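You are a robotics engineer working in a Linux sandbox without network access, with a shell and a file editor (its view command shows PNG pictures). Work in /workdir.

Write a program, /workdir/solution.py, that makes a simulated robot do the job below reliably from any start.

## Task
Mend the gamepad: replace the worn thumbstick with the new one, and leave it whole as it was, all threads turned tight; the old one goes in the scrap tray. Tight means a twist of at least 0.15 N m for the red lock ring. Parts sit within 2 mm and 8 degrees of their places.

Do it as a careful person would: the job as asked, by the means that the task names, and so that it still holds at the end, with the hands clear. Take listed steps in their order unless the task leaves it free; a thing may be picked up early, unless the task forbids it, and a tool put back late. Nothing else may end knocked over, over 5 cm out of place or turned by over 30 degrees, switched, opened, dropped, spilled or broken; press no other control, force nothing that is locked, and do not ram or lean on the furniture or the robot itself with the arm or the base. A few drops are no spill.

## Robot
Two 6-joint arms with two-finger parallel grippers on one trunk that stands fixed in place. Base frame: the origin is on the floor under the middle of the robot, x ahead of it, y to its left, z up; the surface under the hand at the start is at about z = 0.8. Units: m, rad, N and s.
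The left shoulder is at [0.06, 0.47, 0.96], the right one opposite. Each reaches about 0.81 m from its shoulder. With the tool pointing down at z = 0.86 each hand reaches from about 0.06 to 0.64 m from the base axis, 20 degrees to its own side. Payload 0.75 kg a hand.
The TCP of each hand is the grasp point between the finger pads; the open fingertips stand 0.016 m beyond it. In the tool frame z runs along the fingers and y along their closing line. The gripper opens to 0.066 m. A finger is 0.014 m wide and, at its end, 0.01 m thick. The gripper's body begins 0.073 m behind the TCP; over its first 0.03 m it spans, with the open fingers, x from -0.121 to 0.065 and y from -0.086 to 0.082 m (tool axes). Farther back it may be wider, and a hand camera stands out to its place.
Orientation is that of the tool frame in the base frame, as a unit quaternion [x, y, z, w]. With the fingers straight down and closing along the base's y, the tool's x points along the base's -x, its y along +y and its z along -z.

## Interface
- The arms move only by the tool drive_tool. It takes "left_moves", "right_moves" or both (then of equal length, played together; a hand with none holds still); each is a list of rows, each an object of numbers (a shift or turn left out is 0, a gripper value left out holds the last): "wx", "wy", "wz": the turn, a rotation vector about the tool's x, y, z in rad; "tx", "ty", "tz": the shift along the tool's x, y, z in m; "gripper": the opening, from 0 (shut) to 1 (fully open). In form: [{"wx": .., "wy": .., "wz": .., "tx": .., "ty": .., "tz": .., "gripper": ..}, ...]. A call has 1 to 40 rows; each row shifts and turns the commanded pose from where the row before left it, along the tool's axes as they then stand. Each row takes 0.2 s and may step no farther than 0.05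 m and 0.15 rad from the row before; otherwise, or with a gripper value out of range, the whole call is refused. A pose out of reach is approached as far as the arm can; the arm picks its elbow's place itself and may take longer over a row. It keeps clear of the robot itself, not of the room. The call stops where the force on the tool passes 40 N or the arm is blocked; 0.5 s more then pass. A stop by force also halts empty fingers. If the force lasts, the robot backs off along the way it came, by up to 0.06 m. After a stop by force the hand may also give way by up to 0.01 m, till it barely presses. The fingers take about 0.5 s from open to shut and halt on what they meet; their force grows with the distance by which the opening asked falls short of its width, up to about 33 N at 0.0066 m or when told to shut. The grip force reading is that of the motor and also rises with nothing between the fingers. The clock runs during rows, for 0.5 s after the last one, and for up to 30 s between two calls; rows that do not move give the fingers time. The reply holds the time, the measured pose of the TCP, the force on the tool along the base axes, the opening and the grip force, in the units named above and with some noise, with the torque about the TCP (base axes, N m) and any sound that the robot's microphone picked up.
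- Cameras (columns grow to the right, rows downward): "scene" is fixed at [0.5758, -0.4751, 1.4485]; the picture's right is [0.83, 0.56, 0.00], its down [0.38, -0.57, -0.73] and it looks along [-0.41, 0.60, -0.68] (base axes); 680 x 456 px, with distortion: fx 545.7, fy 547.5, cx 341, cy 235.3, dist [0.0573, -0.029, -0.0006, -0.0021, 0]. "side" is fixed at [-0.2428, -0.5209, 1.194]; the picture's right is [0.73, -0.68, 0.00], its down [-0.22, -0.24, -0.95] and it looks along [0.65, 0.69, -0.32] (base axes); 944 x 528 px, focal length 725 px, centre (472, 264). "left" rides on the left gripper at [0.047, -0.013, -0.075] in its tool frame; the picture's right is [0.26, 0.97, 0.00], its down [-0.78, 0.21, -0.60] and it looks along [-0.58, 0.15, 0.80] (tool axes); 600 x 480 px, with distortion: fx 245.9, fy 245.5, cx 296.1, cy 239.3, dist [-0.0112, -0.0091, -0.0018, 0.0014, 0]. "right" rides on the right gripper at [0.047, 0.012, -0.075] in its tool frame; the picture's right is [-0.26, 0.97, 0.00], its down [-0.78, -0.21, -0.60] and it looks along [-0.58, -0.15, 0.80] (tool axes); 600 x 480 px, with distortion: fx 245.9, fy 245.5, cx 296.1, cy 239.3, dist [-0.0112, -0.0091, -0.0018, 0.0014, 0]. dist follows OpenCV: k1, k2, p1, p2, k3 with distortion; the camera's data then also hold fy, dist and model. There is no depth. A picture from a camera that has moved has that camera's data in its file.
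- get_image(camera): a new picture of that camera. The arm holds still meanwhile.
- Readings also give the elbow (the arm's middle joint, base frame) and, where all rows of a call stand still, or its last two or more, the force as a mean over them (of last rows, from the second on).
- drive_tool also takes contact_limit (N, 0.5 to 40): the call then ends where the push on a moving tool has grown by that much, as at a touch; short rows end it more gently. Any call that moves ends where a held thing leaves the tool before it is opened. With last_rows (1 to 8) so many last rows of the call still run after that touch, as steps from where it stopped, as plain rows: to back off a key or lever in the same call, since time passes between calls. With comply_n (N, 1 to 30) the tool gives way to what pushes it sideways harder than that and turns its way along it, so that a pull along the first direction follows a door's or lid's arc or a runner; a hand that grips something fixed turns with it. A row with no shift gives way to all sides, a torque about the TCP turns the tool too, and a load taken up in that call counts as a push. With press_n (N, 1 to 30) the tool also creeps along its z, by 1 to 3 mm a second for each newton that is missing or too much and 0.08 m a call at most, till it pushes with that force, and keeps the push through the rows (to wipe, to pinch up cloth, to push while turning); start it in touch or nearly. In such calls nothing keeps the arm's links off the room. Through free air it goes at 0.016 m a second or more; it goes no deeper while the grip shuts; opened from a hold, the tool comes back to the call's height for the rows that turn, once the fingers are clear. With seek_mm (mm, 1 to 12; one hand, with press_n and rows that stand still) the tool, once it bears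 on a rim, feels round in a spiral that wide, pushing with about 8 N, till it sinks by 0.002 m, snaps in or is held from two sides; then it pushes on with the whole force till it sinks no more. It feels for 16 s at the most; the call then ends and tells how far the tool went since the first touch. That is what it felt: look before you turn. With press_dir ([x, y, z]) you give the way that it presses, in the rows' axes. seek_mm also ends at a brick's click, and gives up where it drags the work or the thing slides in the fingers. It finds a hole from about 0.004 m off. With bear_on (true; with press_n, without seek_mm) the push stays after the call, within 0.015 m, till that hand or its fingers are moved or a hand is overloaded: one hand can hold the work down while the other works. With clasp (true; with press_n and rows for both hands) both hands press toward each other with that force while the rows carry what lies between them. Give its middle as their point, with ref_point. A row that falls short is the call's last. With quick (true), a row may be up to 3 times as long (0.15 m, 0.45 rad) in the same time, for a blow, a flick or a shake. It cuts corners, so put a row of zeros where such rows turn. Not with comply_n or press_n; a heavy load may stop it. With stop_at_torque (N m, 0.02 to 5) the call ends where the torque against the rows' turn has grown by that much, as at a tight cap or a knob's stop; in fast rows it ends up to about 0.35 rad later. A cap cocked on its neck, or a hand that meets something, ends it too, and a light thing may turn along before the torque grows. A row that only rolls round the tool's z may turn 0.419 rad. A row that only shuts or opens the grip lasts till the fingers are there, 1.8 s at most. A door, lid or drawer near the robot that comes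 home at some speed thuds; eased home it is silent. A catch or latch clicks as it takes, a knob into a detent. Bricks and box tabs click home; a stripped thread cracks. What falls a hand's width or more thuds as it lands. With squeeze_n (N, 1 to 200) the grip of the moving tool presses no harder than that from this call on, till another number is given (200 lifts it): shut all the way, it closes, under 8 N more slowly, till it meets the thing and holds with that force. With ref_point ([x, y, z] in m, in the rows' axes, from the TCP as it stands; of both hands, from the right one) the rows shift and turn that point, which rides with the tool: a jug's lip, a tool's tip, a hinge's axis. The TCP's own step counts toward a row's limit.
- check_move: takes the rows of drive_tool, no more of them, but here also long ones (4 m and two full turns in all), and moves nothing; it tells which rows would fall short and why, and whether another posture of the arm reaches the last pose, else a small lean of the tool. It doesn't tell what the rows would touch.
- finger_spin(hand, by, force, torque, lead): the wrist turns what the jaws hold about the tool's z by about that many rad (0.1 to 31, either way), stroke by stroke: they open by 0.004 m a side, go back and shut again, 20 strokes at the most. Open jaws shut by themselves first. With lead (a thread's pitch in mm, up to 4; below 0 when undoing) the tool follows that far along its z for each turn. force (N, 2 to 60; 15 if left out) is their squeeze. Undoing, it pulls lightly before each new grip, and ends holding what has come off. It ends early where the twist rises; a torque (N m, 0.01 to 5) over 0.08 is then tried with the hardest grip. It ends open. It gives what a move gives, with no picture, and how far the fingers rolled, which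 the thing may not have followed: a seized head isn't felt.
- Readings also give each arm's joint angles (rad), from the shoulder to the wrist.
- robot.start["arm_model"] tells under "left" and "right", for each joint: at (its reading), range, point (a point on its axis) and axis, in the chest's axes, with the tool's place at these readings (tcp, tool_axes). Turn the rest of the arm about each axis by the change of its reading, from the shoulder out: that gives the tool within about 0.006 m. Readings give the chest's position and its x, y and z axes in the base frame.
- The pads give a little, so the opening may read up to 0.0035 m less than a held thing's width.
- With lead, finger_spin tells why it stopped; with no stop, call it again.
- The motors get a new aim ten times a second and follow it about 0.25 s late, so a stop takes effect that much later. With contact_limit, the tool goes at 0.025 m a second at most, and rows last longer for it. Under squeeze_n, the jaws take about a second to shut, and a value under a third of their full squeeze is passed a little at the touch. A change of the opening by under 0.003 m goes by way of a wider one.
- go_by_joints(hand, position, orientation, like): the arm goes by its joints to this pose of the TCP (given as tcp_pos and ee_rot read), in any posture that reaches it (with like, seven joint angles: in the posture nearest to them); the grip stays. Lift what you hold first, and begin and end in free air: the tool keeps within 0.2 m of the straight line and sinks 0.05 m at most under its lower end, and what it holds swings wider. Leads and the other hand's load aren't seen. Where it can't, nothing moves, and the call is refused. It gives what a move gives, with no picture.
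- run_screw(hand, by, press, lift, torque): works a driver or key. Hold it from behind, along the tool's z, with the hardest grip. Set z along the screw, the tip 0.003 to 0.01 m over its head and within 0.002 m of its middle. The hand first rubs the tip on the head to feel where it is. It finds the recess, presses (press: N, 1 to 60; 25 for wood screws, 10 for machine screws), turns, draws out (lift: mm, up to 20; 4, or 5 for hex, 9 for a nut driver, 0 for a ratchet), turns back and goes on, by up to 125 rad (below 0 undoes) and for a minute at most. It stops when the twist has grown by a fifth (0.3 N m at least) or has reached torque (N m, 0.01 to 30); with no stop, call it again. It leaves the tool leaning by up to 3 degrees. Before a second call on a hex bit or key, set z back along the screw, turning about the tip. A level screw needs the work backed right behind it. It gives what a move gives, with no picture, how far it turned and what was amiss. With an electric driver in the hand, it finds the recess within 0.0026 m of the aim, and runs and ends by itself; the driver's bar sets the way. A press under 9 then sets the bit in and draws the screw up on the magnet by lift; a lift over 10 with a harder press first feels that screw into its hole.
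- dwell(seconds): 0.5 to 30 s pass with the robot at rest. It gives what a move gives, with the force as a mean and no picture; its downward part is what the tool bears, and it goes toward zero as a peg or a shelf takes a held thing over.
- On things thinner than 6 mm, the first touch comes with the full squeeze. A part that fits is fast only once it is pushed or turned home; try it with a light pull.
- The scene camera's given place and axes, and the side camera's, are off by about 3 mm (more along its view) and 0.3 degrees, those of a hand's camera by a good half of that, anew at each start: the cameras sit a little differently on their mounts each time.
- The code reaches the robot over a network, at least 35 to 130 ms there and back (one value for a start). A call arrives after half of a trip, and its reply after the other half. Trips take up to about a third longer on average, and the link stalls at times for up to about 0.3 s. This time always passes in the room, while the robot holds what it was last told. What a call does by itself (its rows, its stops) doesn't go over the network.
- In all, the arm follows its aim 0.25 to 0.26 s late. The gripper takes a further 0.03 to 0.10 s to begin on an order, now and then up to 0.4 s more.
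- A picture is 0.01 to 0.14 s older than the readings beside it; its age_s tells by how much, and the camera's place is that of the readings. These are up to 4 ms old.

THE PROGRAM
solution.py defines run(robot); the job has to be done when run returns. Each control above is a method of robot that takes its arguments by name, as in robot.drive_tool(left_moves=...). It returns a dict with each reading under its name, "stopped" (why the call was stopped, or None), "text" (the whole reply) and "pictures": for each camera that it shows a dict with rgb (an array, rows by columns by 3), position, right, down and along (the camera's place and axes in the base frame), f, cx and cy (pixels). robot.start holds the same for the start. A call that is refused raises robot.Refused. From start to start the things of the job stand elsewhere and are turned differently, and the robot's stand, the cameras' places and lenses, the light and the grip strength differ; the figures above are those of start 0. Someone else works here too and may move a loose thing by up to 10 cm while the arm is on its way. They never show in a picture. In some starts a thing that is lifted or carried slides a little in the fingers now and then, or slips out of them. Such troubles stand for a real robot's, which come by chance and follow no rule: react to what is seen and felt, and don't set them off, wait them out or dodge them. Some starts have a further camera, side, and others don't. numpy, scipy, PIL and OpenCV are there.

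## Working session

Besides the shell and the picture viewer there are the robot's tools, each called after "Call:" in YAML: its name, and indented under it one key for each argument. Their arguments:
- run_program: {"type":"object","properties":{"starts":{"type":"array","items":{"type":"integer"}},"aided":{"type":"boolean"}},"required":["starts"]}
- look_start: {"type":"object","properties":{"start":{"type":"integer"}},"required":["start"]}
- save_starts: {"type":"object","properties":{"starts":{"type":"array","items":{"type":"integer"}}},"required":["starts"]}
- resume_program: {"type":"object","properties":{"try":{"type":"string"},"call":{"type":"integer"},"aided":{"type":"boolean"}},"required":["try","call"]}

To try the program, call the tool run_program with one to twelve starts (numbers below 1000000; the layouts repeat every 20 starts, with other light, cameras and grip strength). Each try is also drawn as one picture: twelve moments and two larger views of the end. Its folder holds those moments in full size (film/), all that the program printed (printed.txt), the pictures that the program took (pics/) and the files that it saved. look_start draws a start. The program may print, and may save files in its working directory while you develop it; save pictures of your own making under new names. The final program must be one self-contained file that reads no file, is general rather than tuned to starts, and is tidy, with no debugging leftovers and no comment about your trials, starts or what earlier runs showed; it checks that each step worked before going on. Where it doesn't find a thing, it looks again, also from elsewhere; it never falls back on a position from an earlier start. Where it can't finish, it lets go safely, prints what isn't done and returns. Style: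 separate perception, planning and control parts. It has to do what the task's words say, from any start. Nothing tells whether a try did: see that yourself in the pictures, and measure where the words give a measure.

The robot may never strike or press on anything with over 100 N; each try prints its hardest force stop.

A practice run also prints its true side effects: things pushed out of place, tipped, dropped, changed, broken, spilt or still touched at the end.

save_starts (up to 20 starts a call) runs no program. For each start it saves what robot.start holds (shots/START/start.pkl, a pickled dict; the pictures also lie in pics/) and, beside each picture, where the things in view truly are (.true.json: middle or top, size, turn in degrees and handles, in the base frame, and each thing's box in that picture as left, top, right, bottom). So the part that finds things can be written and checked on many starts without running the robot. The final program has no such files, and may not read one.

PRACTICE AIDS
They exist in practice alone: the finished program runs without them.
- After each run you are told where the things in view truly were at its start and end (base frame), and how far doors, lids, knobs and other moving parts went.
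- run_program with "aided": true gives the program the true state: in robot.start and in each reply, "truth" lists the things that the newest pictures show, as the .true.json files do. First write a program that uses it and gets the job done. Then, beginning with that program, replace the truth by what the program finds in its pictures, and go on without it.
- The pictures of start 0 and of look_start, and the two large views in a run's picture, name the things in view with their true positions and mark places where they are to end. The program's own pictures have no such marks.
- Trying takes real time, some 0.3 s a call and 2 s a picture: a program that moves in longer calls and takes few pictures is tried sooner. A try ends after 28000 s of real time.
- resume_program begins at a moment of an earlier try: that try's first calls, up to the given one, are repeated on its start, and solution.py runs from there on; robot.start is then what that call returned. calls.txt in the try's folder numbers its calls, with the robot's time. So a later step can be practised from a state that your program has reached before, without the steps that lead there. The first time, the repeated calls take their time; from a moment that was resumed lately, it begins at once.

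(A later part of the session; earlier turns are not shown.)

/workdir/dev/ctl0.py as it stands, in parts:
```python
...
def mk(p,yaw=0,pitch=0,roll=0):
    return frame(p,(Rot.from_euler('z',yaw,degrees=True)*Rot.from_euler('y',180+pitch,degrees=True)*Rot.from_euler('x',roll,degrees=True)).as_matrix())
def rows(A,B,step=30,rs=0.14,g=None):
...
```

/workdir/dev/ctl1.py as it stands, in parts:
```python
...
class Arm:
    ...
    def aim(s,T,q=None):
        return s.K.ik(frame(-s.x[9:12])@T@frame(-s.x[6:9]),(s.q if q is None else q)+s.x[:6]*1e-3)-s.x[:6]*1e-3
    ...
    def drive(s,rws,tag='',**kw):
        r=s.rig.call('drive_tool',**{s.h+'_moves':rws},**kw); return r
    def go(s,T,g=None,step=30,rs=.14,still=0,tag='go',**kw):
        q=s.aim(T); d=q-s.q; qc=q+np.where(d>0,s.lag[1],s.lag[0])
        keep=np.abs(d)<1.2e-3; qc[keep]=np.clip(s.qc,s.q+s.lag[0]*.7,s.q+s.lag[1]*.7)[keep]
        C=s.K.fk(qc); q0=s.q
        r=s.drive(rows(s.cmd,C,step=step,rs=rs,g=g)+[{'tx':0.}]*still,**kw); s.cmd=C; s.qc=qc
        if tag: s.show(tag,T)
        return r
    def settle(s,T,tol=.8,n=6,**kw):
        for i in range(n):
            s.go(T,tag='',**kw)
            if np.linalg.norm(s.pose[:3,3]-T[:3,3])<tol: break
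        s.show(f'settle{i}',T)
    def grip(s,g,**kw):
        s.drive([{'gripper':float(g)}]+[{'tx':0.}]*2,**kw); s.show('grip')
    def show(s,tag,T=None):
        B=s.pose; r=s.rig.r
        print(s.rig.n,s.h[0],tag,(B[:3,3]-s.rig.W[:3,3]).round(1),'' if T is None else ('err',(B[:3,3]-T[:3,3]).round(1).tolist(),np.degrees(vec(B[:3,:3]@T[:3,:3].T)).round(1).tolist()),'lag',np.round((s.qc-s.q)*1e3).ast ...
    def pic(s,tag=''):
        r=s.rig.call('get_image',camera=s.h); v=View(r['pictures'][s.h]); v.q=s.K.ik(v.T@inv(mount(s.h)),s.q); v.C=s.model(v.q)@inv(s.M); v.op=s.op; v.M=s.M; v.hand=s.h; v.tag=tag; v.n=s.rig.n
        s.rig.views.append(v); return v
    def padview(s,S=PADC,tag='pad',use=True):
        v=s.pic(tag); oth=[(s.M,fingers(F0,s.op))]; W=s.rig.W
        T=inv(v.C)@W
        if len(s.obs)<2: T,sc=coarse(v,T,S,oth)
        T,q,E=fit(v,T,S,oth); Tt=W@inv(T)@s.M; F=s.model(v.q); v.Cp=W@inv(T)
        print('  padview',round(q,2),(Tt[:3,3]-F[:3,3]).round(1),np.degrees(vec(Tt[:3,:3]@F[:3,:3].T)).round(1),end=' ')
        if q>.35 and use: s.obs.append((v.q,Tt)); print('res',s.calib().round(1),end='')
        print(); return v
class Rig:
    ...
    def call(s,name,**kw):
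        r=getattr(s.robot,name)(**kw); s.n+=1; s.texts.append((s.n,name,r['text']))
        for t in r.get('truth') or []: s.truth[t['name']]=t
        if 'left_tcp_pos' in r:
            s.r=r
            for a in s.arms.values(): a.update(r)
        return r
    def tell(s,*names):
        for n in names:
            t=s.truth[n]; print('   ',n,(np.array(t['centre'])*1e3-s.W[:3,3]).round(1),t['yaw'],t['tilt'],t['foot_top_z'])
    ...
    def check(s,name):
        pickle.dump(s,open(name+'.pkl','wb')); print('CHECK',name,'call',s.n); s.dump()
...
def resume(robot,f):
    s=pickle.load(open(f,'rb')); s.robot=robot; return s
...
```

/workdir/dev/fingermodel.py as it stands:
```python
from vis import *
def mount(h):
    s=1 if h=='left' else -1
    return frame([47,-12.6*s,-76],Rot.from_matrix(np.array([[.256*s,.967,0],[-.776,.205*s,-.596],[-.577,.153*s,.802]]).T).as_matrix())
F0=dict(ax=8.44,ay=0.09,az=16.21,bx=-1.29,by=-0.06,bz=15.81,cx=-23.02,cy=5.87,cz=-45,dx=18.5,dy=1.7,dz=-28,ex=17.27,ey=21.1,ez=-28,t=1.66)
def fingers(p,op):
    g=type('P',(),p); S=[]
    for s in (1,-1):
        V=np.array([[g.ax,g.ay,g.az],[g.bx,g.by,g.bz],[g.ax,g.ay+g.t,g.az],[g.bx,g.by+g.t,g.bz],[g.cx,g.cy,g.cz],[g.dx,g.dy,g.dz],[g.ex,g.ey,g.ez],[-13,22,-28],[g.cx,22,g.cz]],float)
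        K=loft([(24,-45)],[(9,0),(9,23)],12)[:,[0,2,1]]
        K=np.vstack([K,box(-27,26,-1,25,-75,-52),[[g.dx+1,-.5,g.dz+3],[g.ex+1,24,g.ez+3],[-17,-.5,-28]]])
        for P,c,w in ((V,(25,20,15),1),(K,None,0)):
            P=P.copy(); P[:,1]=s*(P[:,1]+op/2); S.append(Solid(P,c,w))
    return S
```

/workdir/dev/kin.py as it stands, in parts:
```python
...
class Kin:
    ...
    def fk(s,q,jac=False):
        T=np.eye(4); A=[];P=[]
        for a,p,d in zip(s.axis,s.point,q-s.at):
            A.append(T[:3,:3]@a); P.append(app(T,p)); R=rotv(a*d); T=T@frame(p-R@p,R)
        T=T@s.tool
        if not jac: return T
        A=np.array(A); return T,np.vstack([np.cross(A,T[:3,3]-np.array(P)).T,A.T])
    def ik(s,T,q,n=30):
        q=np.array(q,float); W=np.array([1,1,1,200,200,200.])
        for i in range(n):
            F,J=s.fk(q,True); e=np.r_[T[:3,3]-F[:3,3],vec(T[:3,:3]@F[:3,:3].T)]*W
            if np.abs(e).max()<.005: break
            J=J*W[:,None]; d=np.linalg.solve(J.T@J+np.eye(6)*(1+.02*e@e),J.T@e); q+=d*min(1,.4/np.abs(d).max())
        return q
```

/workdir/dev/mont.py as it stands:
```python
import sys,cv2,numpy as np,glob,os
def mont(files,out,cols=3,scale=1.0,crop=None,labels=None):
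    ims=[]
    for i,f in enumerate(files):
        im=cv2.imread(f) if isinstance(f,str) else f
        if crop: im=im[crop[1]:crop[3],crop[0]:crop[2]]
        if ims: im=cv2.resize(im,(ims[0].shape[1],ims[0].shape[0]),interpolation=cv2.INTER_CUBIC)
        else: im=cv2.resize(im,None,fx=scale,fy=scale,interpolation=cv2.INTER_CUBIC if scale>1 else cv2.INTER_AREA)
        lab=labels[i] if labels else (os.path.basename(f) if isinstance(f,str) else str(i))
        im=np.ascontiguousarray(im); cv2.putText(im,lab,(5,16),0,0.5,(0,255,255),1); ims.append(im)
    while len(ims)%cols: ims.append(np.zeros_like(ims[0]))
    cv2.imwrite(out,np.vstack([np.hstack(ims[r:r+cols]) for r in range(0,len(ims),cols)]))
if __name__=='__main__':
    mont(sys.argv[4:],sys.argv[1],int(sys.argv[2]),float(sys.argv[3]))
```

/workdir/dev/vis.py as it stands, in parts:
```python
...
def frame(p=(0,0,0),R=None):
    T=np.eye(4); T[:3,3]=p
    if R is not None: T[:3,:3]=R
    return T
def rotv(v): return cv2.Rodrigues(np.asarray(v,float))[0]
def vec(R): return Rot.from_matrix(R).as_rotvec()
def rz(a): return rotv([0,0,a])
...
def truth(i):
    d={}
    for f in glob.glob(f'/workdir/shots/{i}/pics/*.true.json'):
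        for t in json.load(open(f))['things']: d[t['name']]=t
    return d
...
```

View /workdir/pics/a.png

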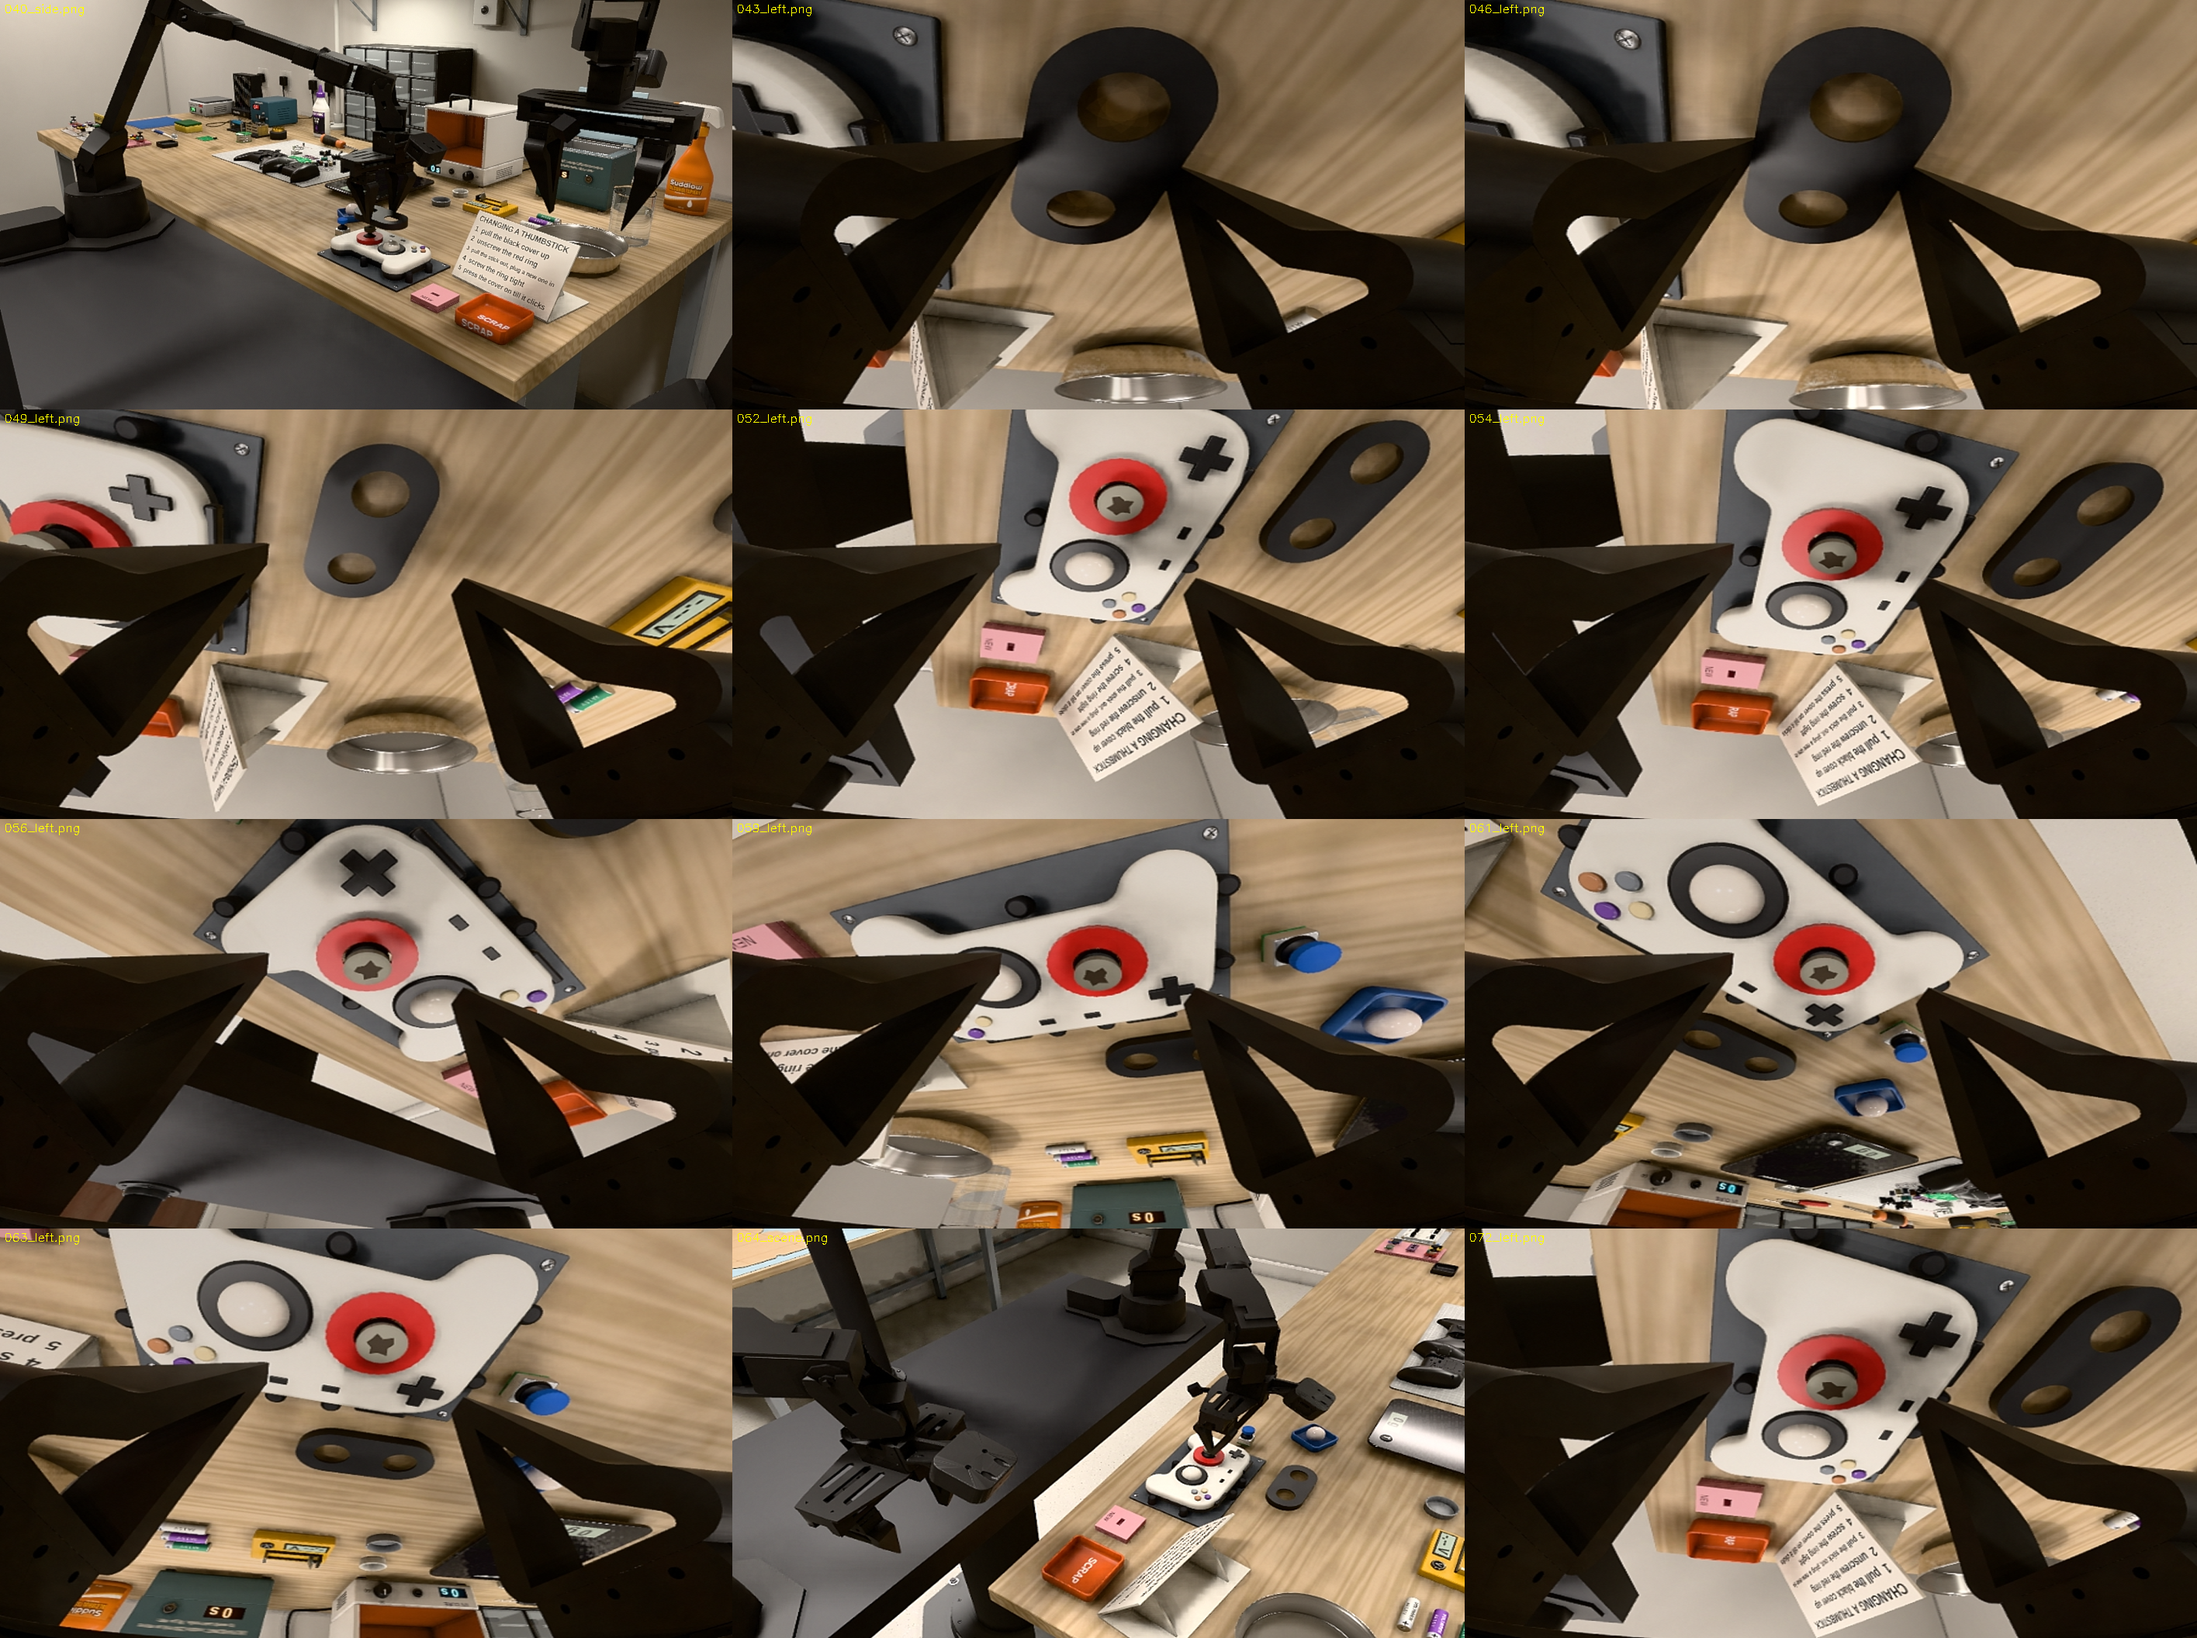

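```bash
cd /workdir/dev; python - <<'E'
s=open('ctl1.py').read()
a=s.index("    def go(s,T"); b=s.index("    def settle(")
s=s[:a]+'''    def go(s,T,g=None,step=30,rs=.14,still=0,tag='go',free=True,**kw):
        A=s.pose; d=T[:3,3]-A[:3,3]; w=vec(T[:3,:3]@A[:3,:3].T)
        n=int(max(1,np.ceil(np.linalg.norm(d)/step),np.ceil(np.linalg.norm(w)/rs)))
        Q=[s.q]
        for k in range(1,n+1): Q.append(s.aim(frame(A[:3,3]+d*k/n,rotv(w*k/n)@A[:3,:3]),Q[-1]))
        return s.path(Q,g,still,tag,free,T,**kw)
    def path(s,Q,g=None,still=0,tag='go',free=True,T=None,**kw):
        Q=np.array(Q); lag=np.clip(s.qc-s.q,s.lag[0]*.7+s.lag[1]*.3,s.lag[0]*.3+s.lag[1]*.7); ref=Q[0].copy(); way=np.zeros(6); rws=[]; C=s.cmd; Cs=[C]; q0=s.q
        for q in Q[1:]:
            m=np.abs(q-ref)>1.2e-3; way[m]=np.sign(q-ref)[m]; ref[m]=q[m]
            lag=np.where(way>0,s.lag[1],np.where(way<0,s.lag[0],lag)); qc=q+lag; N=s.K.fk(qc)
            new=rows(C,N,step=49,rs=.149,g=g); rws+=new; Cs+=[N]*len(new); C=N
        r=s.drive(rws+[{'tx':0.}]*still,**kw); s.cmd=C; s.qc=qc
        if r['stopped']:
            s.cmd=s.read; s.qc=s.q.copy(); s.lost=True
        elif free:
            m=(way!=0)&(np.abs(Q[-1]-q0)>4e-3); e=s.qc-s.q-lag
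            big=m&((np.abs(e)>9e-3)|getattr(s,'lost',False)); s.lost=False
            s.qc=s.qc-e*big; s.cmd=s.K.fk(s.qc)
            for j in np.flatnonzero(m&~big): s.lag[int(way[j]>0),j]+=.25*e[j]
        if tag: s.show(tag,T)
        return r
    def roll(s,a,dz=0,rs=.3,g=None,tag='roll',**kw):
        """turn by a about the vertical (only the last joint), rising dz"""
        n=int(np.ceil(abs(a)/rs)); row={'wz':float(-a/n),'tz':float(-dz/n/1e3)}
        if g is not None: row['gripper']=g
        r=s.drive([row]*n,**kw)
        if r['stopped']:
            s.qc[5]=s.q[5]; s.cmd=s.K.fk(s.qc)
        else:
            s.cmd=s.cmd@frame([0,0,-dz],rz(-a)); s.qc=s.K.ik(s.cmd,s.q)
        if tag: s.show(tag)
        return r
'''+s[b:]
open('ctl1.py','w').write(s)
E
cd ..; cat > solution.py <<'E'
import sys; sys.path.insert(0,'/workdir/dev')
from ctl1 import *
def run(robot):
    R=resume(robot,'/workdir/runs/006_start0/lifted.pkl'); L=R.arms['left']; Rt=R.arms['right']; o=R.W[:3,3]
    L.go(mk(o+[125,50,90],-90)); L.go(mk(o+[125,50,28],-90),step=15)
    L.go(mk(o+[125,50,16],-90),step=3,free=False)
    L.grip(1); L.go(mk(o+[125,50,70],-90),step=10); L.pic('cover lying'); R.tell('black oval cover')
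    c=o+[-.6,26.8,0]
    L.go(mk(c+[0,0,90],-90)); L.go(mk(c+[0,0,75],-170),g=.85); L.settle(mk(c+[0,0,65],-170)); L.padview(PADN,'open',use=False)
    L.go(mk(c+[0,0,49],-170),step=4); L.settle(mk(c+[0,0,49],-170),tol=1.2); L.padview(PADN,'open',use=False)
    R.check('atring')
    L.grip(0,squeeze_n=20)
    for i in range(8): L.roll(.03)
    L.pic(); R.tell('red lock ring','white gamepad')
    for i in range(4):
        L.roll(1.); L.pic(); R.tell('red lock ring','white gamepad')
    R.check('stroke1')
E
```

```text
(no output)
```

Call:
resume_program:
  try: "006_start0"
  call: 33
  aided: true

```text
start 0: the program ran to its end; ended at 74 s after 36 calls; force stops 0; side effects: pad ring is still touched; picture: runs/008_start0/film.png
truly, at the start (base frame, m): new thumbstick middle [0.384, 0.216, 0.82], turned 3.0 degrees; red lock ring middle [0.363, 0.121, 0.835], turned -90.0 degrees; black oval cover middle [0.363, 0.095, 0.837], turned -90.0 degrees; worn thumbstick middle [0.363, 0.121, 0.836], turned -90.0 degrees; pad scrap top [0.332, -0.153, 0.804], turned -90.0 degrees; spare part block middle [0.325, -0.057, 0.806], turned -90.0 degrees; scrap tray middle [0.332, -0.153, 0.811], turned -90.0 degrees; white gamepad middle [0.367, 0.095, 0.826], turned -90.0 degrees; repair card middle [0.444, -0.117, 0.85], turned -97.0 degrees; white trackball middle [0.47, 0.285, 0.818], turned -114.0 degrees; blue parts tray middle [0.47, 0.285, 0.808], turned -114.0 degrees; kitchen scale tare button middle [0.564, 0.335, 0.819], slid to -0.0 (shut 0.0, open 0.002); grey resin ball cup middle [0.67, 0.22, 0.806], turned -90.0 degrees; steel parts dish middle [0.6, -0.13, 0.821], turned -90.0 degrees; kitchen scale middle [0.65, 0.39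, 0.809], turned -90.0 degrees; cell tester key middle [0.688, 0.092, 0.818], slid to -0.0 (shut 0.0, open 0.002)
truly, at the end (base frame, m): new thumbstick middle [0.384, 0.216, 0.82], turned 3.0 degrees; red lock ring middle [0.363, 0.121, 0.836], turned 150.0 degrees; black oval cover middle [0.489, 0.147, 0.806], turned -90.0 degrees; worn thumbstick middle [0.363, 0.121, 0.836], turned -89.0 degrees; pad scrap top [0.332, -0.153, 0.804], turned -90.0 degrees; white gamepad middle [0.367, 0.095, 0.826], turned -89.0 degrees; spare part block middle [0.325, -0.057, 0.806], turned -90.0 degrees; white trackball middle [0.47, 0.285, 0.818], turned -114.0 degrees; blue parts tray middle [0.47, 0.285, 0.808], turned -114.0 degrees; repair card middle [0.444, -0.117, 0.85], turned -97.0 degrees; scrap tray middle [0.332, -0.153, 0.811], turned -90.0 degrees; kitchen scale tare button middle [0.564, 0.335, 0.819], slid to -0.0 (shut 0.0, open 0.002); grey resin ball cup middle [0.67, 0.22, 0.806], turned -90.0 degrees; cell tester key middle [0.688, 0.092, 0.818], slid to -0.0 (shut 0.0, open 0.002); top drawer middle [0.438, 0.03, 0.537], slid to 0.0 (shut 0.0, open 0.315); white battery cell middle [0.679, 0.0, 0.807], turned -90.0 degrees
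truly, parts that move: kitchen scale tare button slides from 0 (shut) to 2 (open) mm: -0 at the start, -0 to -0 on the way, -0 at the end; cell tester key slides from 0 (shut) to 2 (open) mm: -0 at the start, -0 to -0 on the way, -0 at the end; sprung contact slides from 0 (shut) to 5 (open) mm: -0 at the start, -0 to -0 on the way, -0 at the end; top drawer slides from 0 (shut) to 315 (open) mm: 0 at the start, 0 to 0 on the way, 0 at the end
'err', [-1.3, -0.0, -0.9], [0.2, 0.1, -0.1]) lag [ -3 -12 -10   5   1  -8] F [-2.2  1.7 -2.6] [-0.15 -0.02  0.03] op 55.7 0.2  
  padview 0.85 [-0.1 -0.2  0.4] [0.2 0.1 0.1] 
49 l go [-1.8 27.5 49.2] ('err', [-1.2, 0.7, 0.2], [0.1, 0.1, -0.5]) lag [-2  7  1  5 -7  0] F [-0.2  0.1  6.1] [ 0.08  0.05 -0.08] op 55.8 0.0  
50 l settle0 [-0.7 26.8 49.2] ('err', [-0.1, 0.0, 0.2], [0.1, -0.1, -0.1]) lag [-2  5 -8  7 -5 -1] F [-6.6  6.5  1.5] [-0.03  0.07 -0.02] op 55.9 0.0  
  padview 0.78 [-0.2  0.   0.1] [-0.  -0.   0.1] 
CHECK atring call 51
52 l grip [-0.3 26.6 49.4]  lag [-2  5 -8  8 -5 -6] F [-6.1  6.   1.1] [-0.06 -0.17 -0.02] op 43.6 18.3  
53 l roll [-0.5 26.1 49.1]  lag [-3  3 -6  7 -5  8] F [-4.2  5.3  1.4] [ 0.09 -0.01 -0.15] op 43.6 18.4  
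54 l roll [-0.5 26.1 49.1]  lag [-2  4 -8  5 -3 31] F [-4.1  5.3  2.6] [ 0.04  0.   -0.25] op 43.6 18.4  
55 l roll [-0.3 26.2 49.1]  lag [-2  4 -7  7 -4 34] F [-3.3  3.8  3.5] [ 0.03  0.11 -0.29] op 43.6 18.5  
56 l roll [-0.1 26.2 49.1]  lag [-1  3 -5  6 -6 31] F [-2.4  3.5  3.9] [ 0.05  0.09 -0.28] op 43.6 18.1  
57 l roll [-0.1 26.2 49.1]  lag [-2  4 -7  8 -3 31] F [-3.4  4.2  3.5] [ 0.    0.03 -0.29] op 43.7 18.4  
58 l roll [ 0.1 26.2 49.1]  lag [-2  3 -5  7 -6 35] F [-3.3  4.5  5.6] [ 0.13  0.11 -0.3 ] op 43.7 18.0  
59 l roll [ 0.1 26.2 49.1]  lag [-2  4 -6  7 -4 32] F [1.  0.9 8.1] [ 0.25  0.19 -0.29] op 43.7 18.2  
60 l roll [ 0.1 26.2 49.1]  lag [-1  4 -7  5 -4 29] F [0.9 0.7 7. ] [ 0.22  0.22 -0.3 ] op 43.7 17.9  
    red lock ring [ 0. 26. 35.] -80.0 0 [0.831, 0.84]
    white gamepad [ 4.  0. 26.] -89.0 0 [0.805, 0.847]
62 l roll [ 0.  26.2 49.5]  lag [ -2   4  -6   5 -10   8] F [-4.2  5.5  7. ] [-0.1  -0.04 -0.09] op 43.7 17.9  
    red lock ring [ 0. 26. 36.] -22.0 0 [0.832, 0.84]
    white gamepad [ 4.  0. 26.] -89.0 0 [0.805, 0.847]
64 l roll [ 0.  26.1 49.7]  lag [ -5   5  -6   7 -11   6] F [-3.6  3.7  8.6] [ 0.15  0.17 -0.11] op 43.7 18.1  
    red lock ring [ 0. 26. 36.] 35.0 0 [0.832, 0.84]
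    white gamepad [ 4.  0. 26.] -89.0 0 [0.805, 0.847]
66 l roll [-0.  26.4 49.7]  lag [ -5   4  -5   6 -10   3] F [-4.   3.3  7.1] [ 0.26  0.16 -0.08] op 43.7 18.2  
    red lock ring [ 0. 26. 36.] 93.0 0 [0.832, 0.84]
    white gamepad [ 4.  0. 26.] -89.0 0 [0.805, 0.847]
68 l roll [-0.3 26.2 50.1]  lag [-6  5 -4  7 -7  2] F [-2.8  1.3  6.5] [ 0.06  0.07 -0.05] op 43.7 18.0  
    red lock ring [ 0. 26. 36.] 150.0 0 [0.832, 0.841]
    white gamepad [ 4.  0. 26.] -89.0 0 [0.805, 0.847]
CHECK stroke1 call 69
```

```bash
cd /workdir; cat > solution.py <<'E'
import sys; sys.path.insert(0,'/workdir/dev')
from ctl1 import *
def run(robot):
    R=resume(robot,'/workdir/runs/008_start0/stroke1.pkl'); L=R.arms['left']; Rt=R.arms['right']; o=R.W[:3,3]
    c=o+[0,26.2,0]
    for k in range(4):
        L.grip(.83); L.roll(-4.2,rs=.4,tag=''); L.go(mk(c+[0,0,49.5+k*.7],-170),tag='at'); L.grip(0)
        L.roll(4.2,dz=1.); L.pic(); R.tell('red lock ring','white gamepad')
        T=L.pose; L.go(frame([0,0,1.5])@T,tag='tug',still=2,free=False); L.pic(); R.tell('red lock ring','white gamepad')
        if R.truth['red lock ring']['foot_top_z'][0]>.837: break
        L.go(T,free=False)
    R.check('off')
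E
```

```text
(no output)
```

Call:
resume_program:
  try: "008_start0"
  call: 69
  aided: true

```text
start 0: the program ran to its end; ended at 124 s after 35 calls; force stops 0; side effects: pad ring is still touched; picture: runs/009_start0/film.png
truly, at the start (base frame, m): new thumbstick middle [0.384, 0.216, 0.82], turned 3.0 degrees; red lock ring middle [0.363, 0.121, 0.835], turned -90.0 degrees; black oval cover middle [0.363, 0.095, 0.837], turned -90.0 degrees; worn thumbstick middle [0.363, 0.121, 0.836], turned -90.0 degrees; pad scrap top [0.332, -0.153, 0.804], turned -90.0 degrees; spare part block middle [0.325, -0.057, 0.806], turned -90.0 degrees; scrap tray middle [0.332, -0.153, 0.811], turned -90.0 degrees; white gamepad middle [0.367, 0.095, 0.826], turned -90.0 degrees; repair card middle [0.444, -0.117, 0.85], turned -97.0 degrees; white trackball middle [0.47, 0.285, 0.818], turned -114.0 degrees; blue parts tray middle [0.47, 0.285, 0.808], turned -114.0 degrees; kitchen scale tare button middle [0.564, 0.335, 0.819], slid to -0.0 (shut 0.0, open 0.002); grey resin ball cup middle [0.67, 0.22, 0.806], turned -90.0 degrees; steel parts dish middle [0.6, -0.13, 0.821], turned -90.0 degrees; kitchen scale middle [0.65, 0.39, 0.809], turned -90.0 degrees; cell tester key middle [0.688, 0.092, 0.818], slid to -0.0 (shut 0.0, open 0.002)
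truly, at the end (base frame, m): new thumbstick middle [0.384, 0.216, 0.82], turned 3.0 degrees; red lock ring middle [0.364, 0.122, 0.842], turned 27.0 degrees; black oval cover middle [0.489, 0.147, 0.806], turned -90.0 degrees; worn thumbstick middle [0.363, 0.122, 0.836], turned -90.0 degrees; pad scrap top [0.332, -0.153, 0.804], turned -90.0 degrees; white gamepad middle [0.367, 0.096, 0.826], turned -90.0 degrees; spare part block middle [0.325, -0.057, 0.806], turned -90.0 degrees; white trackball middle [0.47, 0.285, 0.818], turned -114.0 degrees; blue parts tray middle [0.47, 0.285, 0.808], turned -114.0 degrees; repair card middle [0.444, -0.117, 0.85], turned -97.0 degrees; scrap tray middle [0.332, -0.153, 0.811], turned -90.0 degrees; kitchen scale tare button middle [0.564, 0.335, 0.819], slid to -0.0 (shut 0.0, open 0.002); grey resin ball cup middle [0.67, 0.22, 0.806], turned -90.0 degrees; cell tester key middle [0.688, 0.092, 0.818], slid to -0.0 (shut 0.0, open 0.002); top drawer middle [0.438, 0.03, 0.537], slid to 0.0 (shut 0.0, open 0.315); white battery cell middle [0.679, 0.0, 0.807], turned -90.0 degrees
truly, parts that move: kitchen scale tare button slides from 0 (shut) to 2 (open) mm: -0 at the start, -0 to -0 on the way, -0 at the end; cell tester key slides from 0 (shut) to 2 (open) mm: -0 at the start, -0 to -0 on the way, -0 at the end; sprung contact slides from 0 (shut) to 5 (open) mm: -0 at the start, -0 to -0 on the way, -0 at the end; top drawer slides from 0 (shut) to 315 (open) mm: 0 at the start, 0 to 0 on the way, 0 at the end
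.1  
83 l roll [ 0.5 28.  51. ]  lag [-2  4 -8  8 -4  4] F [-4.   4.4  1.4] [-0.13 -0.11 -0.01] op 43.9 18.0  
    red lock ring [ 1. 26. 38.] -93.0 0 [0.834, 0.843]
    white gamepad [ 5.  0. 26.] -90.0 0 [0.805, 0.847]
85 l tug [-0.  28.5 51.3] ('err', [-0.6, 0.5, -1.2], [0.2, 0.1, 0.1]) lag [ -1 -21 -10   5   3  -5] F [ 3.8 -4.4 -5.3] [-0.05  0.    0.04] op 43.9 17.8  
    red lock ring [ 0. 27. 39.] -93.0 0 [0.835, 0.843]
    white gamepad [ 4.  1. 26.] -90.0 0 [0.805, 0.848]
87 l go [ 0.6 26.8 51.3] ('err', [0.1, -1.2, 0.3], [-0.0, -0.2, -0.2]) lag [ -3 -13  -2   7  -6  -9] F [ 4.7 -3.5 -2. ] [0.07 0.21 0.05] op 43.9 17.0  
88 l grip [ 1.1 26.5 51.2]  lag [ -2 -11  -5   6   2  -5] F [ 4.4 -5.8 -2.2] [0.06 0.2  0.05] op 54.6 0.0  
90 l at [-0.6 25.7 51.2] ('err', [-0.6, -0.5, 0.3], [0.0, -0.2, -0.3]) lag [ -5 -10   3  11  -4  -7] F [ 5.7 -3.4 -0.7] [ 0.18  0.   -0.05] op 54.6 0.1  
91 l grip [-1.  25.8 51.1]  lag [ -5 -10   2   9  -5  -2] F [ 5.3 -6.2  0. ] [ 0.17  0.03 -0.03] op 43.4 18.4  
92 l roll [ 0.1 28.5 51.2]  lag [-2 -9 -2  6 -3  2] F [ 0.9 -1.7 -1.4] [-0.13 -0.04  0.08] op 43.4 17.7  
    red lock ring [ 0. 27. 39.] 148.0 0 [0.834, 0.843]
    white gamepad [ 4.  1. 26.] -90.0 0 [0.805, 0.847]
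94 l tug [-0.6 29.4 52.1] ('err', [-0.7, 0.9, -0.6], [0.3, 0.2, 0.1]) lag [ -1 -20  -9   6  -1  -6] F [ 1.9 -1.7 -4.6] [-0.2  -0.1   0.01] op 43.4 18.8  
    red lock ring [-1. 28. 39.] 148.0 1 [0.835, 0.844]
    white gamepad [ 3.  1. 26.] -90.0 0 [0.805, 0.847]
96 l go [ 0.  27.8 52.4] ('err', [-0.0, -0.7, 1.2], [-0.3, -0.2, -0.5]) lag [-1  8 -7  4 -2  0] F [ 0.7 -1.9  1.5] [0.2 0.1 0. ] op 43.4 18.8  
97 l grip [ 0.3 27.4 52.2]  lag [-2  7 -5  7 -2  0] F [-0.2 -0.2  1.7] [ 0.16  0.09 -0.05] op 54.6 0.1  
99 l at [-0.7 27.1 52.6] ('err', [-0.7, 0.9, 1.0], [0.1, 0.0, -0.2]) lag [ -1   9 -12   7   1   2] F [-5.8  5.4  0.3] [-0.09 -0.15 -0.03] op 54.6 0.0  
100 l grip [-0.4 26.8 52.9]  lag [-1  8 -9  7 -1  2] F [-3.1  2.2  0.4] [ 0.07  0.   -0.04] op 44.0 18.0  
101 l roll [ 0.2 28.  53. ]  lag [-2  6 -9  7 -2  9] F [-3.7  3.5 -0.1] [-0.02 -0.08 -0.03] op 44.0 18.4  
    red lock ring [ 0. 27. 39.] 28.0 0 [0.835, 0.843]
    white gamepad [ 4.  1. 26.] -90.0 0 [0.805, 0.847]
103 l tug [ 0.2 27.5 56.1] ('err', [0.1, -0.5, 1.6], [-0.3, -0.1, -0.1]) lag [  0 -15 -11   2   6   2] F [ 3.9 -4.3 -3.5] [-0.07  0.03  0.04] op 44.0 18.1  
    red lock ring [ 1. 27. 42.] 27.0 0 [0.838, 0.847]
    white gamepad [ 4.  1. 26.] -90.0 0 [0.805, 0.847]
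CHECK off call 104
```

```bash
cd /workdir; head -16 runs/009_start0/printed.txt | cut -c1-200; cat > solution.py <<'E'
import sys; sys.path.insert(0,'/workdir/dev')
from ctl1 import *
def run(robot):
    R=resume(robot,'/workdir/runs/009_start0/off.pkl'); L=R.arms['left']; Rt=R.arms['right']; o=R.W[:3,3]
    T=L.pose; L.go(frame([0,0,30])@T,step=4); L.pic('ring held'); R.tell('red lock ring')
    L.go(mk(o+[0,26,100],-60)); L.pic('ring held')
    L.go(mk(o+[100,110,100],-60)); L.go(mk(o+[100,110,30],-60),step=15); L.pic('ring held'); R.tell('red lock ring')
    L.go(mk(o+[100,110,17],-60),step=3,free=False); L.grip(.9); L.go(mk(o+[100,110,60],-60),step=10); L.pic('ring lying'); R.tell('red lock ring')
    L.go(mk(o+[100,110,100],-60),g=1)
    for p,yaw,pi in [((0,0,100),-90,0),((0,26,70),-90,0),((0,26,70),-150,0),((0,26,70),-30,0),((0,26,70),30,0),((0,30,55),0,0),((0,26,60),-90,0)]:
        L.go(mk(o+[0,26,75],yaw,pi),tag=''); L.go(mk(o+p,yaw,pi)); L.padview(PADN,'bare',use=False)
    R.call('get_image',camera='scene'); R.call('get_image',camera='side')
    R.check('bare')
E
```

```text
70 l grip [-0.1 26.8 49.3]  lag [-5  3 -5  7 -6 -9] F [-3.6  4.   1.8] [ 0.08  0.2  -0.02] op 54.3 0.2  
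72 l at [ 2.2 26.6 49.1] ('err', [2.2, 0.4, -0.4], [-0.2, -0.3, 0.6]) lag [  6  -2  -6   6  10 -14] F [ 2.1 -2.6 -0.3] [-0.14 -0.16  0.03] op 54.9 0.0  
73 l grip [ 1.5 26.7 49.2]  lag [ 5 -2 -7  4  8 -2] F [ 1.9 -0.7  0.6] [-0.15 -0.2  -0.02] op 43.8 18.7  
74 l roll [-1.9 25.6 49.8]  lag [-6 -4 -5  3  0 12] F [ 1.4 -3.6  1.5] [ 0.24  0.29 -0.13] op 43.8 19.2  
    red lock ring [-1. 27. 37.] 29.0 0 [0.833, 0.842]
    white gamepad [ 3.  1. 26.] -89.0 0 [0.805, 0.847]
76 l tug [-2.  25.6 50.1] ('err', [-0.1, 0.0, -1.2], [-0.0, -0.0, 0.2]) lag [  0 -21 -11   3   7  -6] F [ 3.4 -4.5 -7.2] [-0.21 -0.1   0.05] op 43.8 19.5  
    red lock ring [-1. 27. 38.] 29.0 0 [0.833, 0.842]
    white gamepad [ 3.  1. 26.] -89.0 0 [0.805, 0.847]
78 l go [-1.9 25.7 49.9] ('err', [0.0, 0.1, 0.1], [-0.0, -0.2, -0.2]) lag [ -1 -10  -7   5   4  -7] F [ 2.9 -3.6 -2.5] [-0.14  0.03  0.06] op 43.8 19.3  
79 l grip [-1.7 25.9 50. ]  lag [ -1 -10  -8   7   4  -5] F [ 2.2 -1.8 -2.6] [-0.13 -0.02  0.05] op 55.1 0.1  
81 l at [-1.4 26.3 50.4] ('err', [-1.4, 0.1, 0.2], [0.2, -0.1, -0.4]) lag [ -5   7 -11  10  -1   1] F [-5.1  5.   1.3] [ 0.05 -0.06 -0.07] op 55.1 0.0  
82 l grip [-1.2 26.1 50.3]  lag [ -5   6 -11  12   1  -4] F [-6.1  7.1  0.5] [-0.04 -0.18 -0.03] op 43.9 18.1  
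83 l roll [ 0.5 28.  51. ]  lag [-2  4 -8  8 -4  4] F [-4.   4.4  1.4] [-0.13 -0.11 -0.01] op 43.9 18.0  
    red lock ring [ 1. 26. 38.] -93.0 0 [0.834, 0.843]
    white gamepad [ 5.  0. 26.] -90.0 0 [0.805, 0.847]
```

Call:
resume_program:
  try: "009_start0"
  call: 104
  aided: true

```text
start 0: the program ran to its end; ended at 163 s after 35 calls; force stops 0; side effects: none; picture: runs/010_start0/film.png
truly, at the start (base frame, m): new thumbstick middle [0.384, 0.216, 0.82], turned 3.0 degrees; red lock ring middle [0.363, 0.121, 0.835], turned -90.0 degrees; black oval cover middle [0.363, 0.095, 0.837], turned -90.0 degrees; worn thumbstick middle [0.363, 0.121, 0.836], turned -90.0 degrees; pad scrap top [0.332, -0.153, 0.804], turned -90.0 degrees; spare part block middle [0.325, -0.057, 0.806], turned -90.0 degrees; scrap tray middle [0.332, -0.153, 0.811], turned -90.0 degrees; white gamepad middle [0.367, 0.095, 0.826], turned -90.0 degrees; repair card middle [0.444, -0.117, 0.85], turned -97.0 degrees; white trackball middle [0.47, 0.285, 0.818], turned -114.0 degrees; blue parts tray middle [0.47, 0.285, 0.808], turned -114.0 degrees; kitchen scale tare button middle [0.564, 0.335, 0.819], slid to -0.0 (shut 0.0, open 0.002); grey resin ball cup middle [0.67, 0.22, 0.806], turned -90.0 degrees; steel parts dish middle [0.6, -0.13, 0.821], turned -90.0 degrees; kitchen scale middle [0.65, 0.39, 0.809], turned -90.0 degrees; cell tester key middle [0.688, 0.092, 0.818], slid to -0.0 (shut 0.0, open 0.002)
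truly, at the end (base frame, m): new thumbstick middle [0.384, 0.216, 0.82], turned 3.0 degrees; red lock ring middle [0.463, 0.205, 0.81], turned -103.0 degrees; black oval cover middle [0.49, 0.146, 0.806], turned -90.0 degrees; worn thumbstick middle [0.363, 0.122, 0.836], turned -89.0 degrees; pad scrap top [0.332, -0.153, 0.804], turned -90.0 degrees; white gamepad middle [0.367, 0.096, 0.826], turned -89.0 degrees; spare part block middle [0.325, -0.057, 0.806], turned -90.0 degrees; white trackball middle [0.47, 0.285, 0.818], turned -114.0 degrees; blue parts tray middle [0.47, 0.285, 0.808], turned -114.0 degrees; repair card middle [0.444, -0.117, 0.85], turned -97.0 degrees; scrap tray middle [0.332, -0.153, 0.811], turned -90.0 degrees; kitchen scale tare button middle [0.564, 0.335, 0.819], slid to -0.0 (shut 0.0, open 0.002); grey resin ball cup middle [0.67, 0.22, 0.806], turned -90.0 degrees; cell tester key middle [0.688, 0.092, 0.818], slid to -0.0 (shut 0.0, open 0.002); top drawer middle [0.438, 0.03, 0.537], slid to 0.0 (shut 0.0, open 0.315); white battery cell middle [0.679, 0.0, 0.807], turned -90.0 degrees
truly, parts that move: kitchen scale tare button slides from 0 (shut) to 2 (open) mm: -0 at the start, -0 to -0 on the way, -0 at the end; cell tester key slides from 0 (shut) to 2 (open) mm: -0 at the start, -0 to -0 on the way, -0 at the end; top drawer slides from 0 (shut) to 315 (open) mm: 0 at the start, 0 to 0 on the way, 0 at the end; sprung contact slides from 0 (shut) to 5 (open) mm: -0 at the start, -0 to -0 on the way, -0 at the end
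 lag [ -1 -17 -13   4   2  -3] F [ 1.4 -2.9 -3.6] [-0.06  0.03  0.01] op 43.6 18.4  
109 l go [100.4 111.4 100.5] ('err', [0.4, 1.4, 0.5], [-0.0, 0.1, -0.4]) lag [  2   7 -12  -3   1  -7] F [-6.9  5.3  0. ] [-0.08 -0.14  0.01] op 43.6 18.5  
110 l go [100.4 110.5  29.7] ('err', [0.4, 0.5, -0.3], [-0.2, -0.1, 0.2]) lag [ 4  7  1 -3  0 -1] F [ 0.9 -0.1  2. ] [ 0.09  0.13 -0.03] op 43.6 18.3  
    red lock ring [100. 111.  15.] -102.0 0 [0.811, 0.82]
112 l go [101.1 110.   24.1] ('err', [1.1, -0.0, 7.1], [-0.3, -0.4, 0.3]) lag [  3  21   4  -1 -10  -5] F [-3.3  2.  13.7] [ 0.1   0.08 -0.02] op 43.6 18.2  
113 l grip [100.5 110.5  19.4]  lag [ 5 11  5 -4 -9 -2] F [-0.5  1.1  8.9] [-0.07  0.3  -0.08] op 58.7 0.1  
114 l go [100.2 111.   59.3] ('err', [0.2, 1.0, -0.7], [-0.0, 0.1, 0.4]) lag [  4 -18 -14  -2   5  -7] F [ 1.2 -1.1 -5.1] [-0.07 -0.14 -0.01] op 58.7 0.1  
    red lock ring [100. 110.  10.] -103.0 17 [0.797, 0.823]
116 l go [100.3 110.2 101. ] ('err', [0.3, 0.2, 1.0], [0.1, 0.1, 0.4]) lag [  3 -19  -7   2  -4 -14] F [ 0.6 -0.6 -4.4] [-0.08 -0.11  0.02] op 65.6 0.0  
118 l go [-1.5  0.4 99.1] ('err', [-1.5, 0.4, -0.9], [0.4, 0.2, 0.3]) lag [ -1   4 -13  10  -3  -8] F [-5.3  6.8  0.3] [-0.11 -0.15 -0.01] op 65.6 0.0  
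  padview 0.9 [ 0.1 -0.9 -0.2] [-0.1  0.2 -0.4] 
121 l go [-0.6 27.9 68.9] ('err', [-0.6, 1.9, -1.1], [0.2, -0.1, 0.1]) lag [  0 -17  -5   4  -3 -12] F [ 4.8 -5.7 -1.3] [ 0.1   0.17 -0.01] op 65.6 0.1  
  padview 0.77 [-0.1 -1.   0.2] [ 0.   0.2 -0.4] 
124 l go [-0.7 27.2 68.5] ('err', [-0.7, 1.2, -1.5], [0.2, -0.0, -0.1]) lag [ -1   5  -4   4  -3 -12] F [ 0.4 -1.4  3.5] [0.04 0.18 0.02] op 65.6 0.1  
  padview 0.73 [-0.3 -1.2  0.8] [ 0.8 -0.2 -0.4] 
127 l go [-1.  28.2 68.7] ('err', [-1.0, 2.2, -1.3], [0.2, 0.1, 0.0]) lag [  2   7  -7   1  -4 -11] F [0.9 0.2 3.2] [0.06 0.17 0.01] op 65.6 0.0  
  padview 0.87 [-0.8 -1.9  0.2] [ 1.1 -0.6 -0.2] 
130 l go [ 0.2 27.8 68.3] ('err', [0.2, 1.8, -1.7], [0.5, 0.0, 0.6]) lag [ 1  2  1  7 -9 -2] F [ 1.1 -0.4  2.7] [0.08 0.2  0.04] op 65.6 0.0  
  padview 0.79 [-0.3 -2.6  0. ] [ 1.  -0.2 -0.2] 
133 l go [-1.8 32.8 54.2] ('err', [-1.8, 2.8, -0.8], [0.1, 0.1, -0.1]) lag [ 1 11  1 -1 -1  2] F [ 0.9 -0.4  2.3] [0.02 0.17 0.01] op 65.6 0.0  
  padview 0.91 [-0.4 -1.8 -0.1] [ 1.  -0.3 -0.2] 
136 l go [-0.7 27.  57.3] ('err', [-0.7, 1.0, -2.7], [0.2, 0.3, -0.2]) lag [ 2  2 -2  3 -4 -6] F [ 0.6 -0.7  2.4] [ 0.12  0.02 -0.01] op 65.6 0.1  
  padview 0.78 [-0.2 -0.9  0.4] [-0.   0.2 -0.4] 
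CHECK bare call 139
```

```bash
cd /workdir; python dev/mont.py pics/a.png 3 1.0 $(ls runs/010_start0/pics/*left.png | tail -11| head -12)
```

```text
(no output)
```

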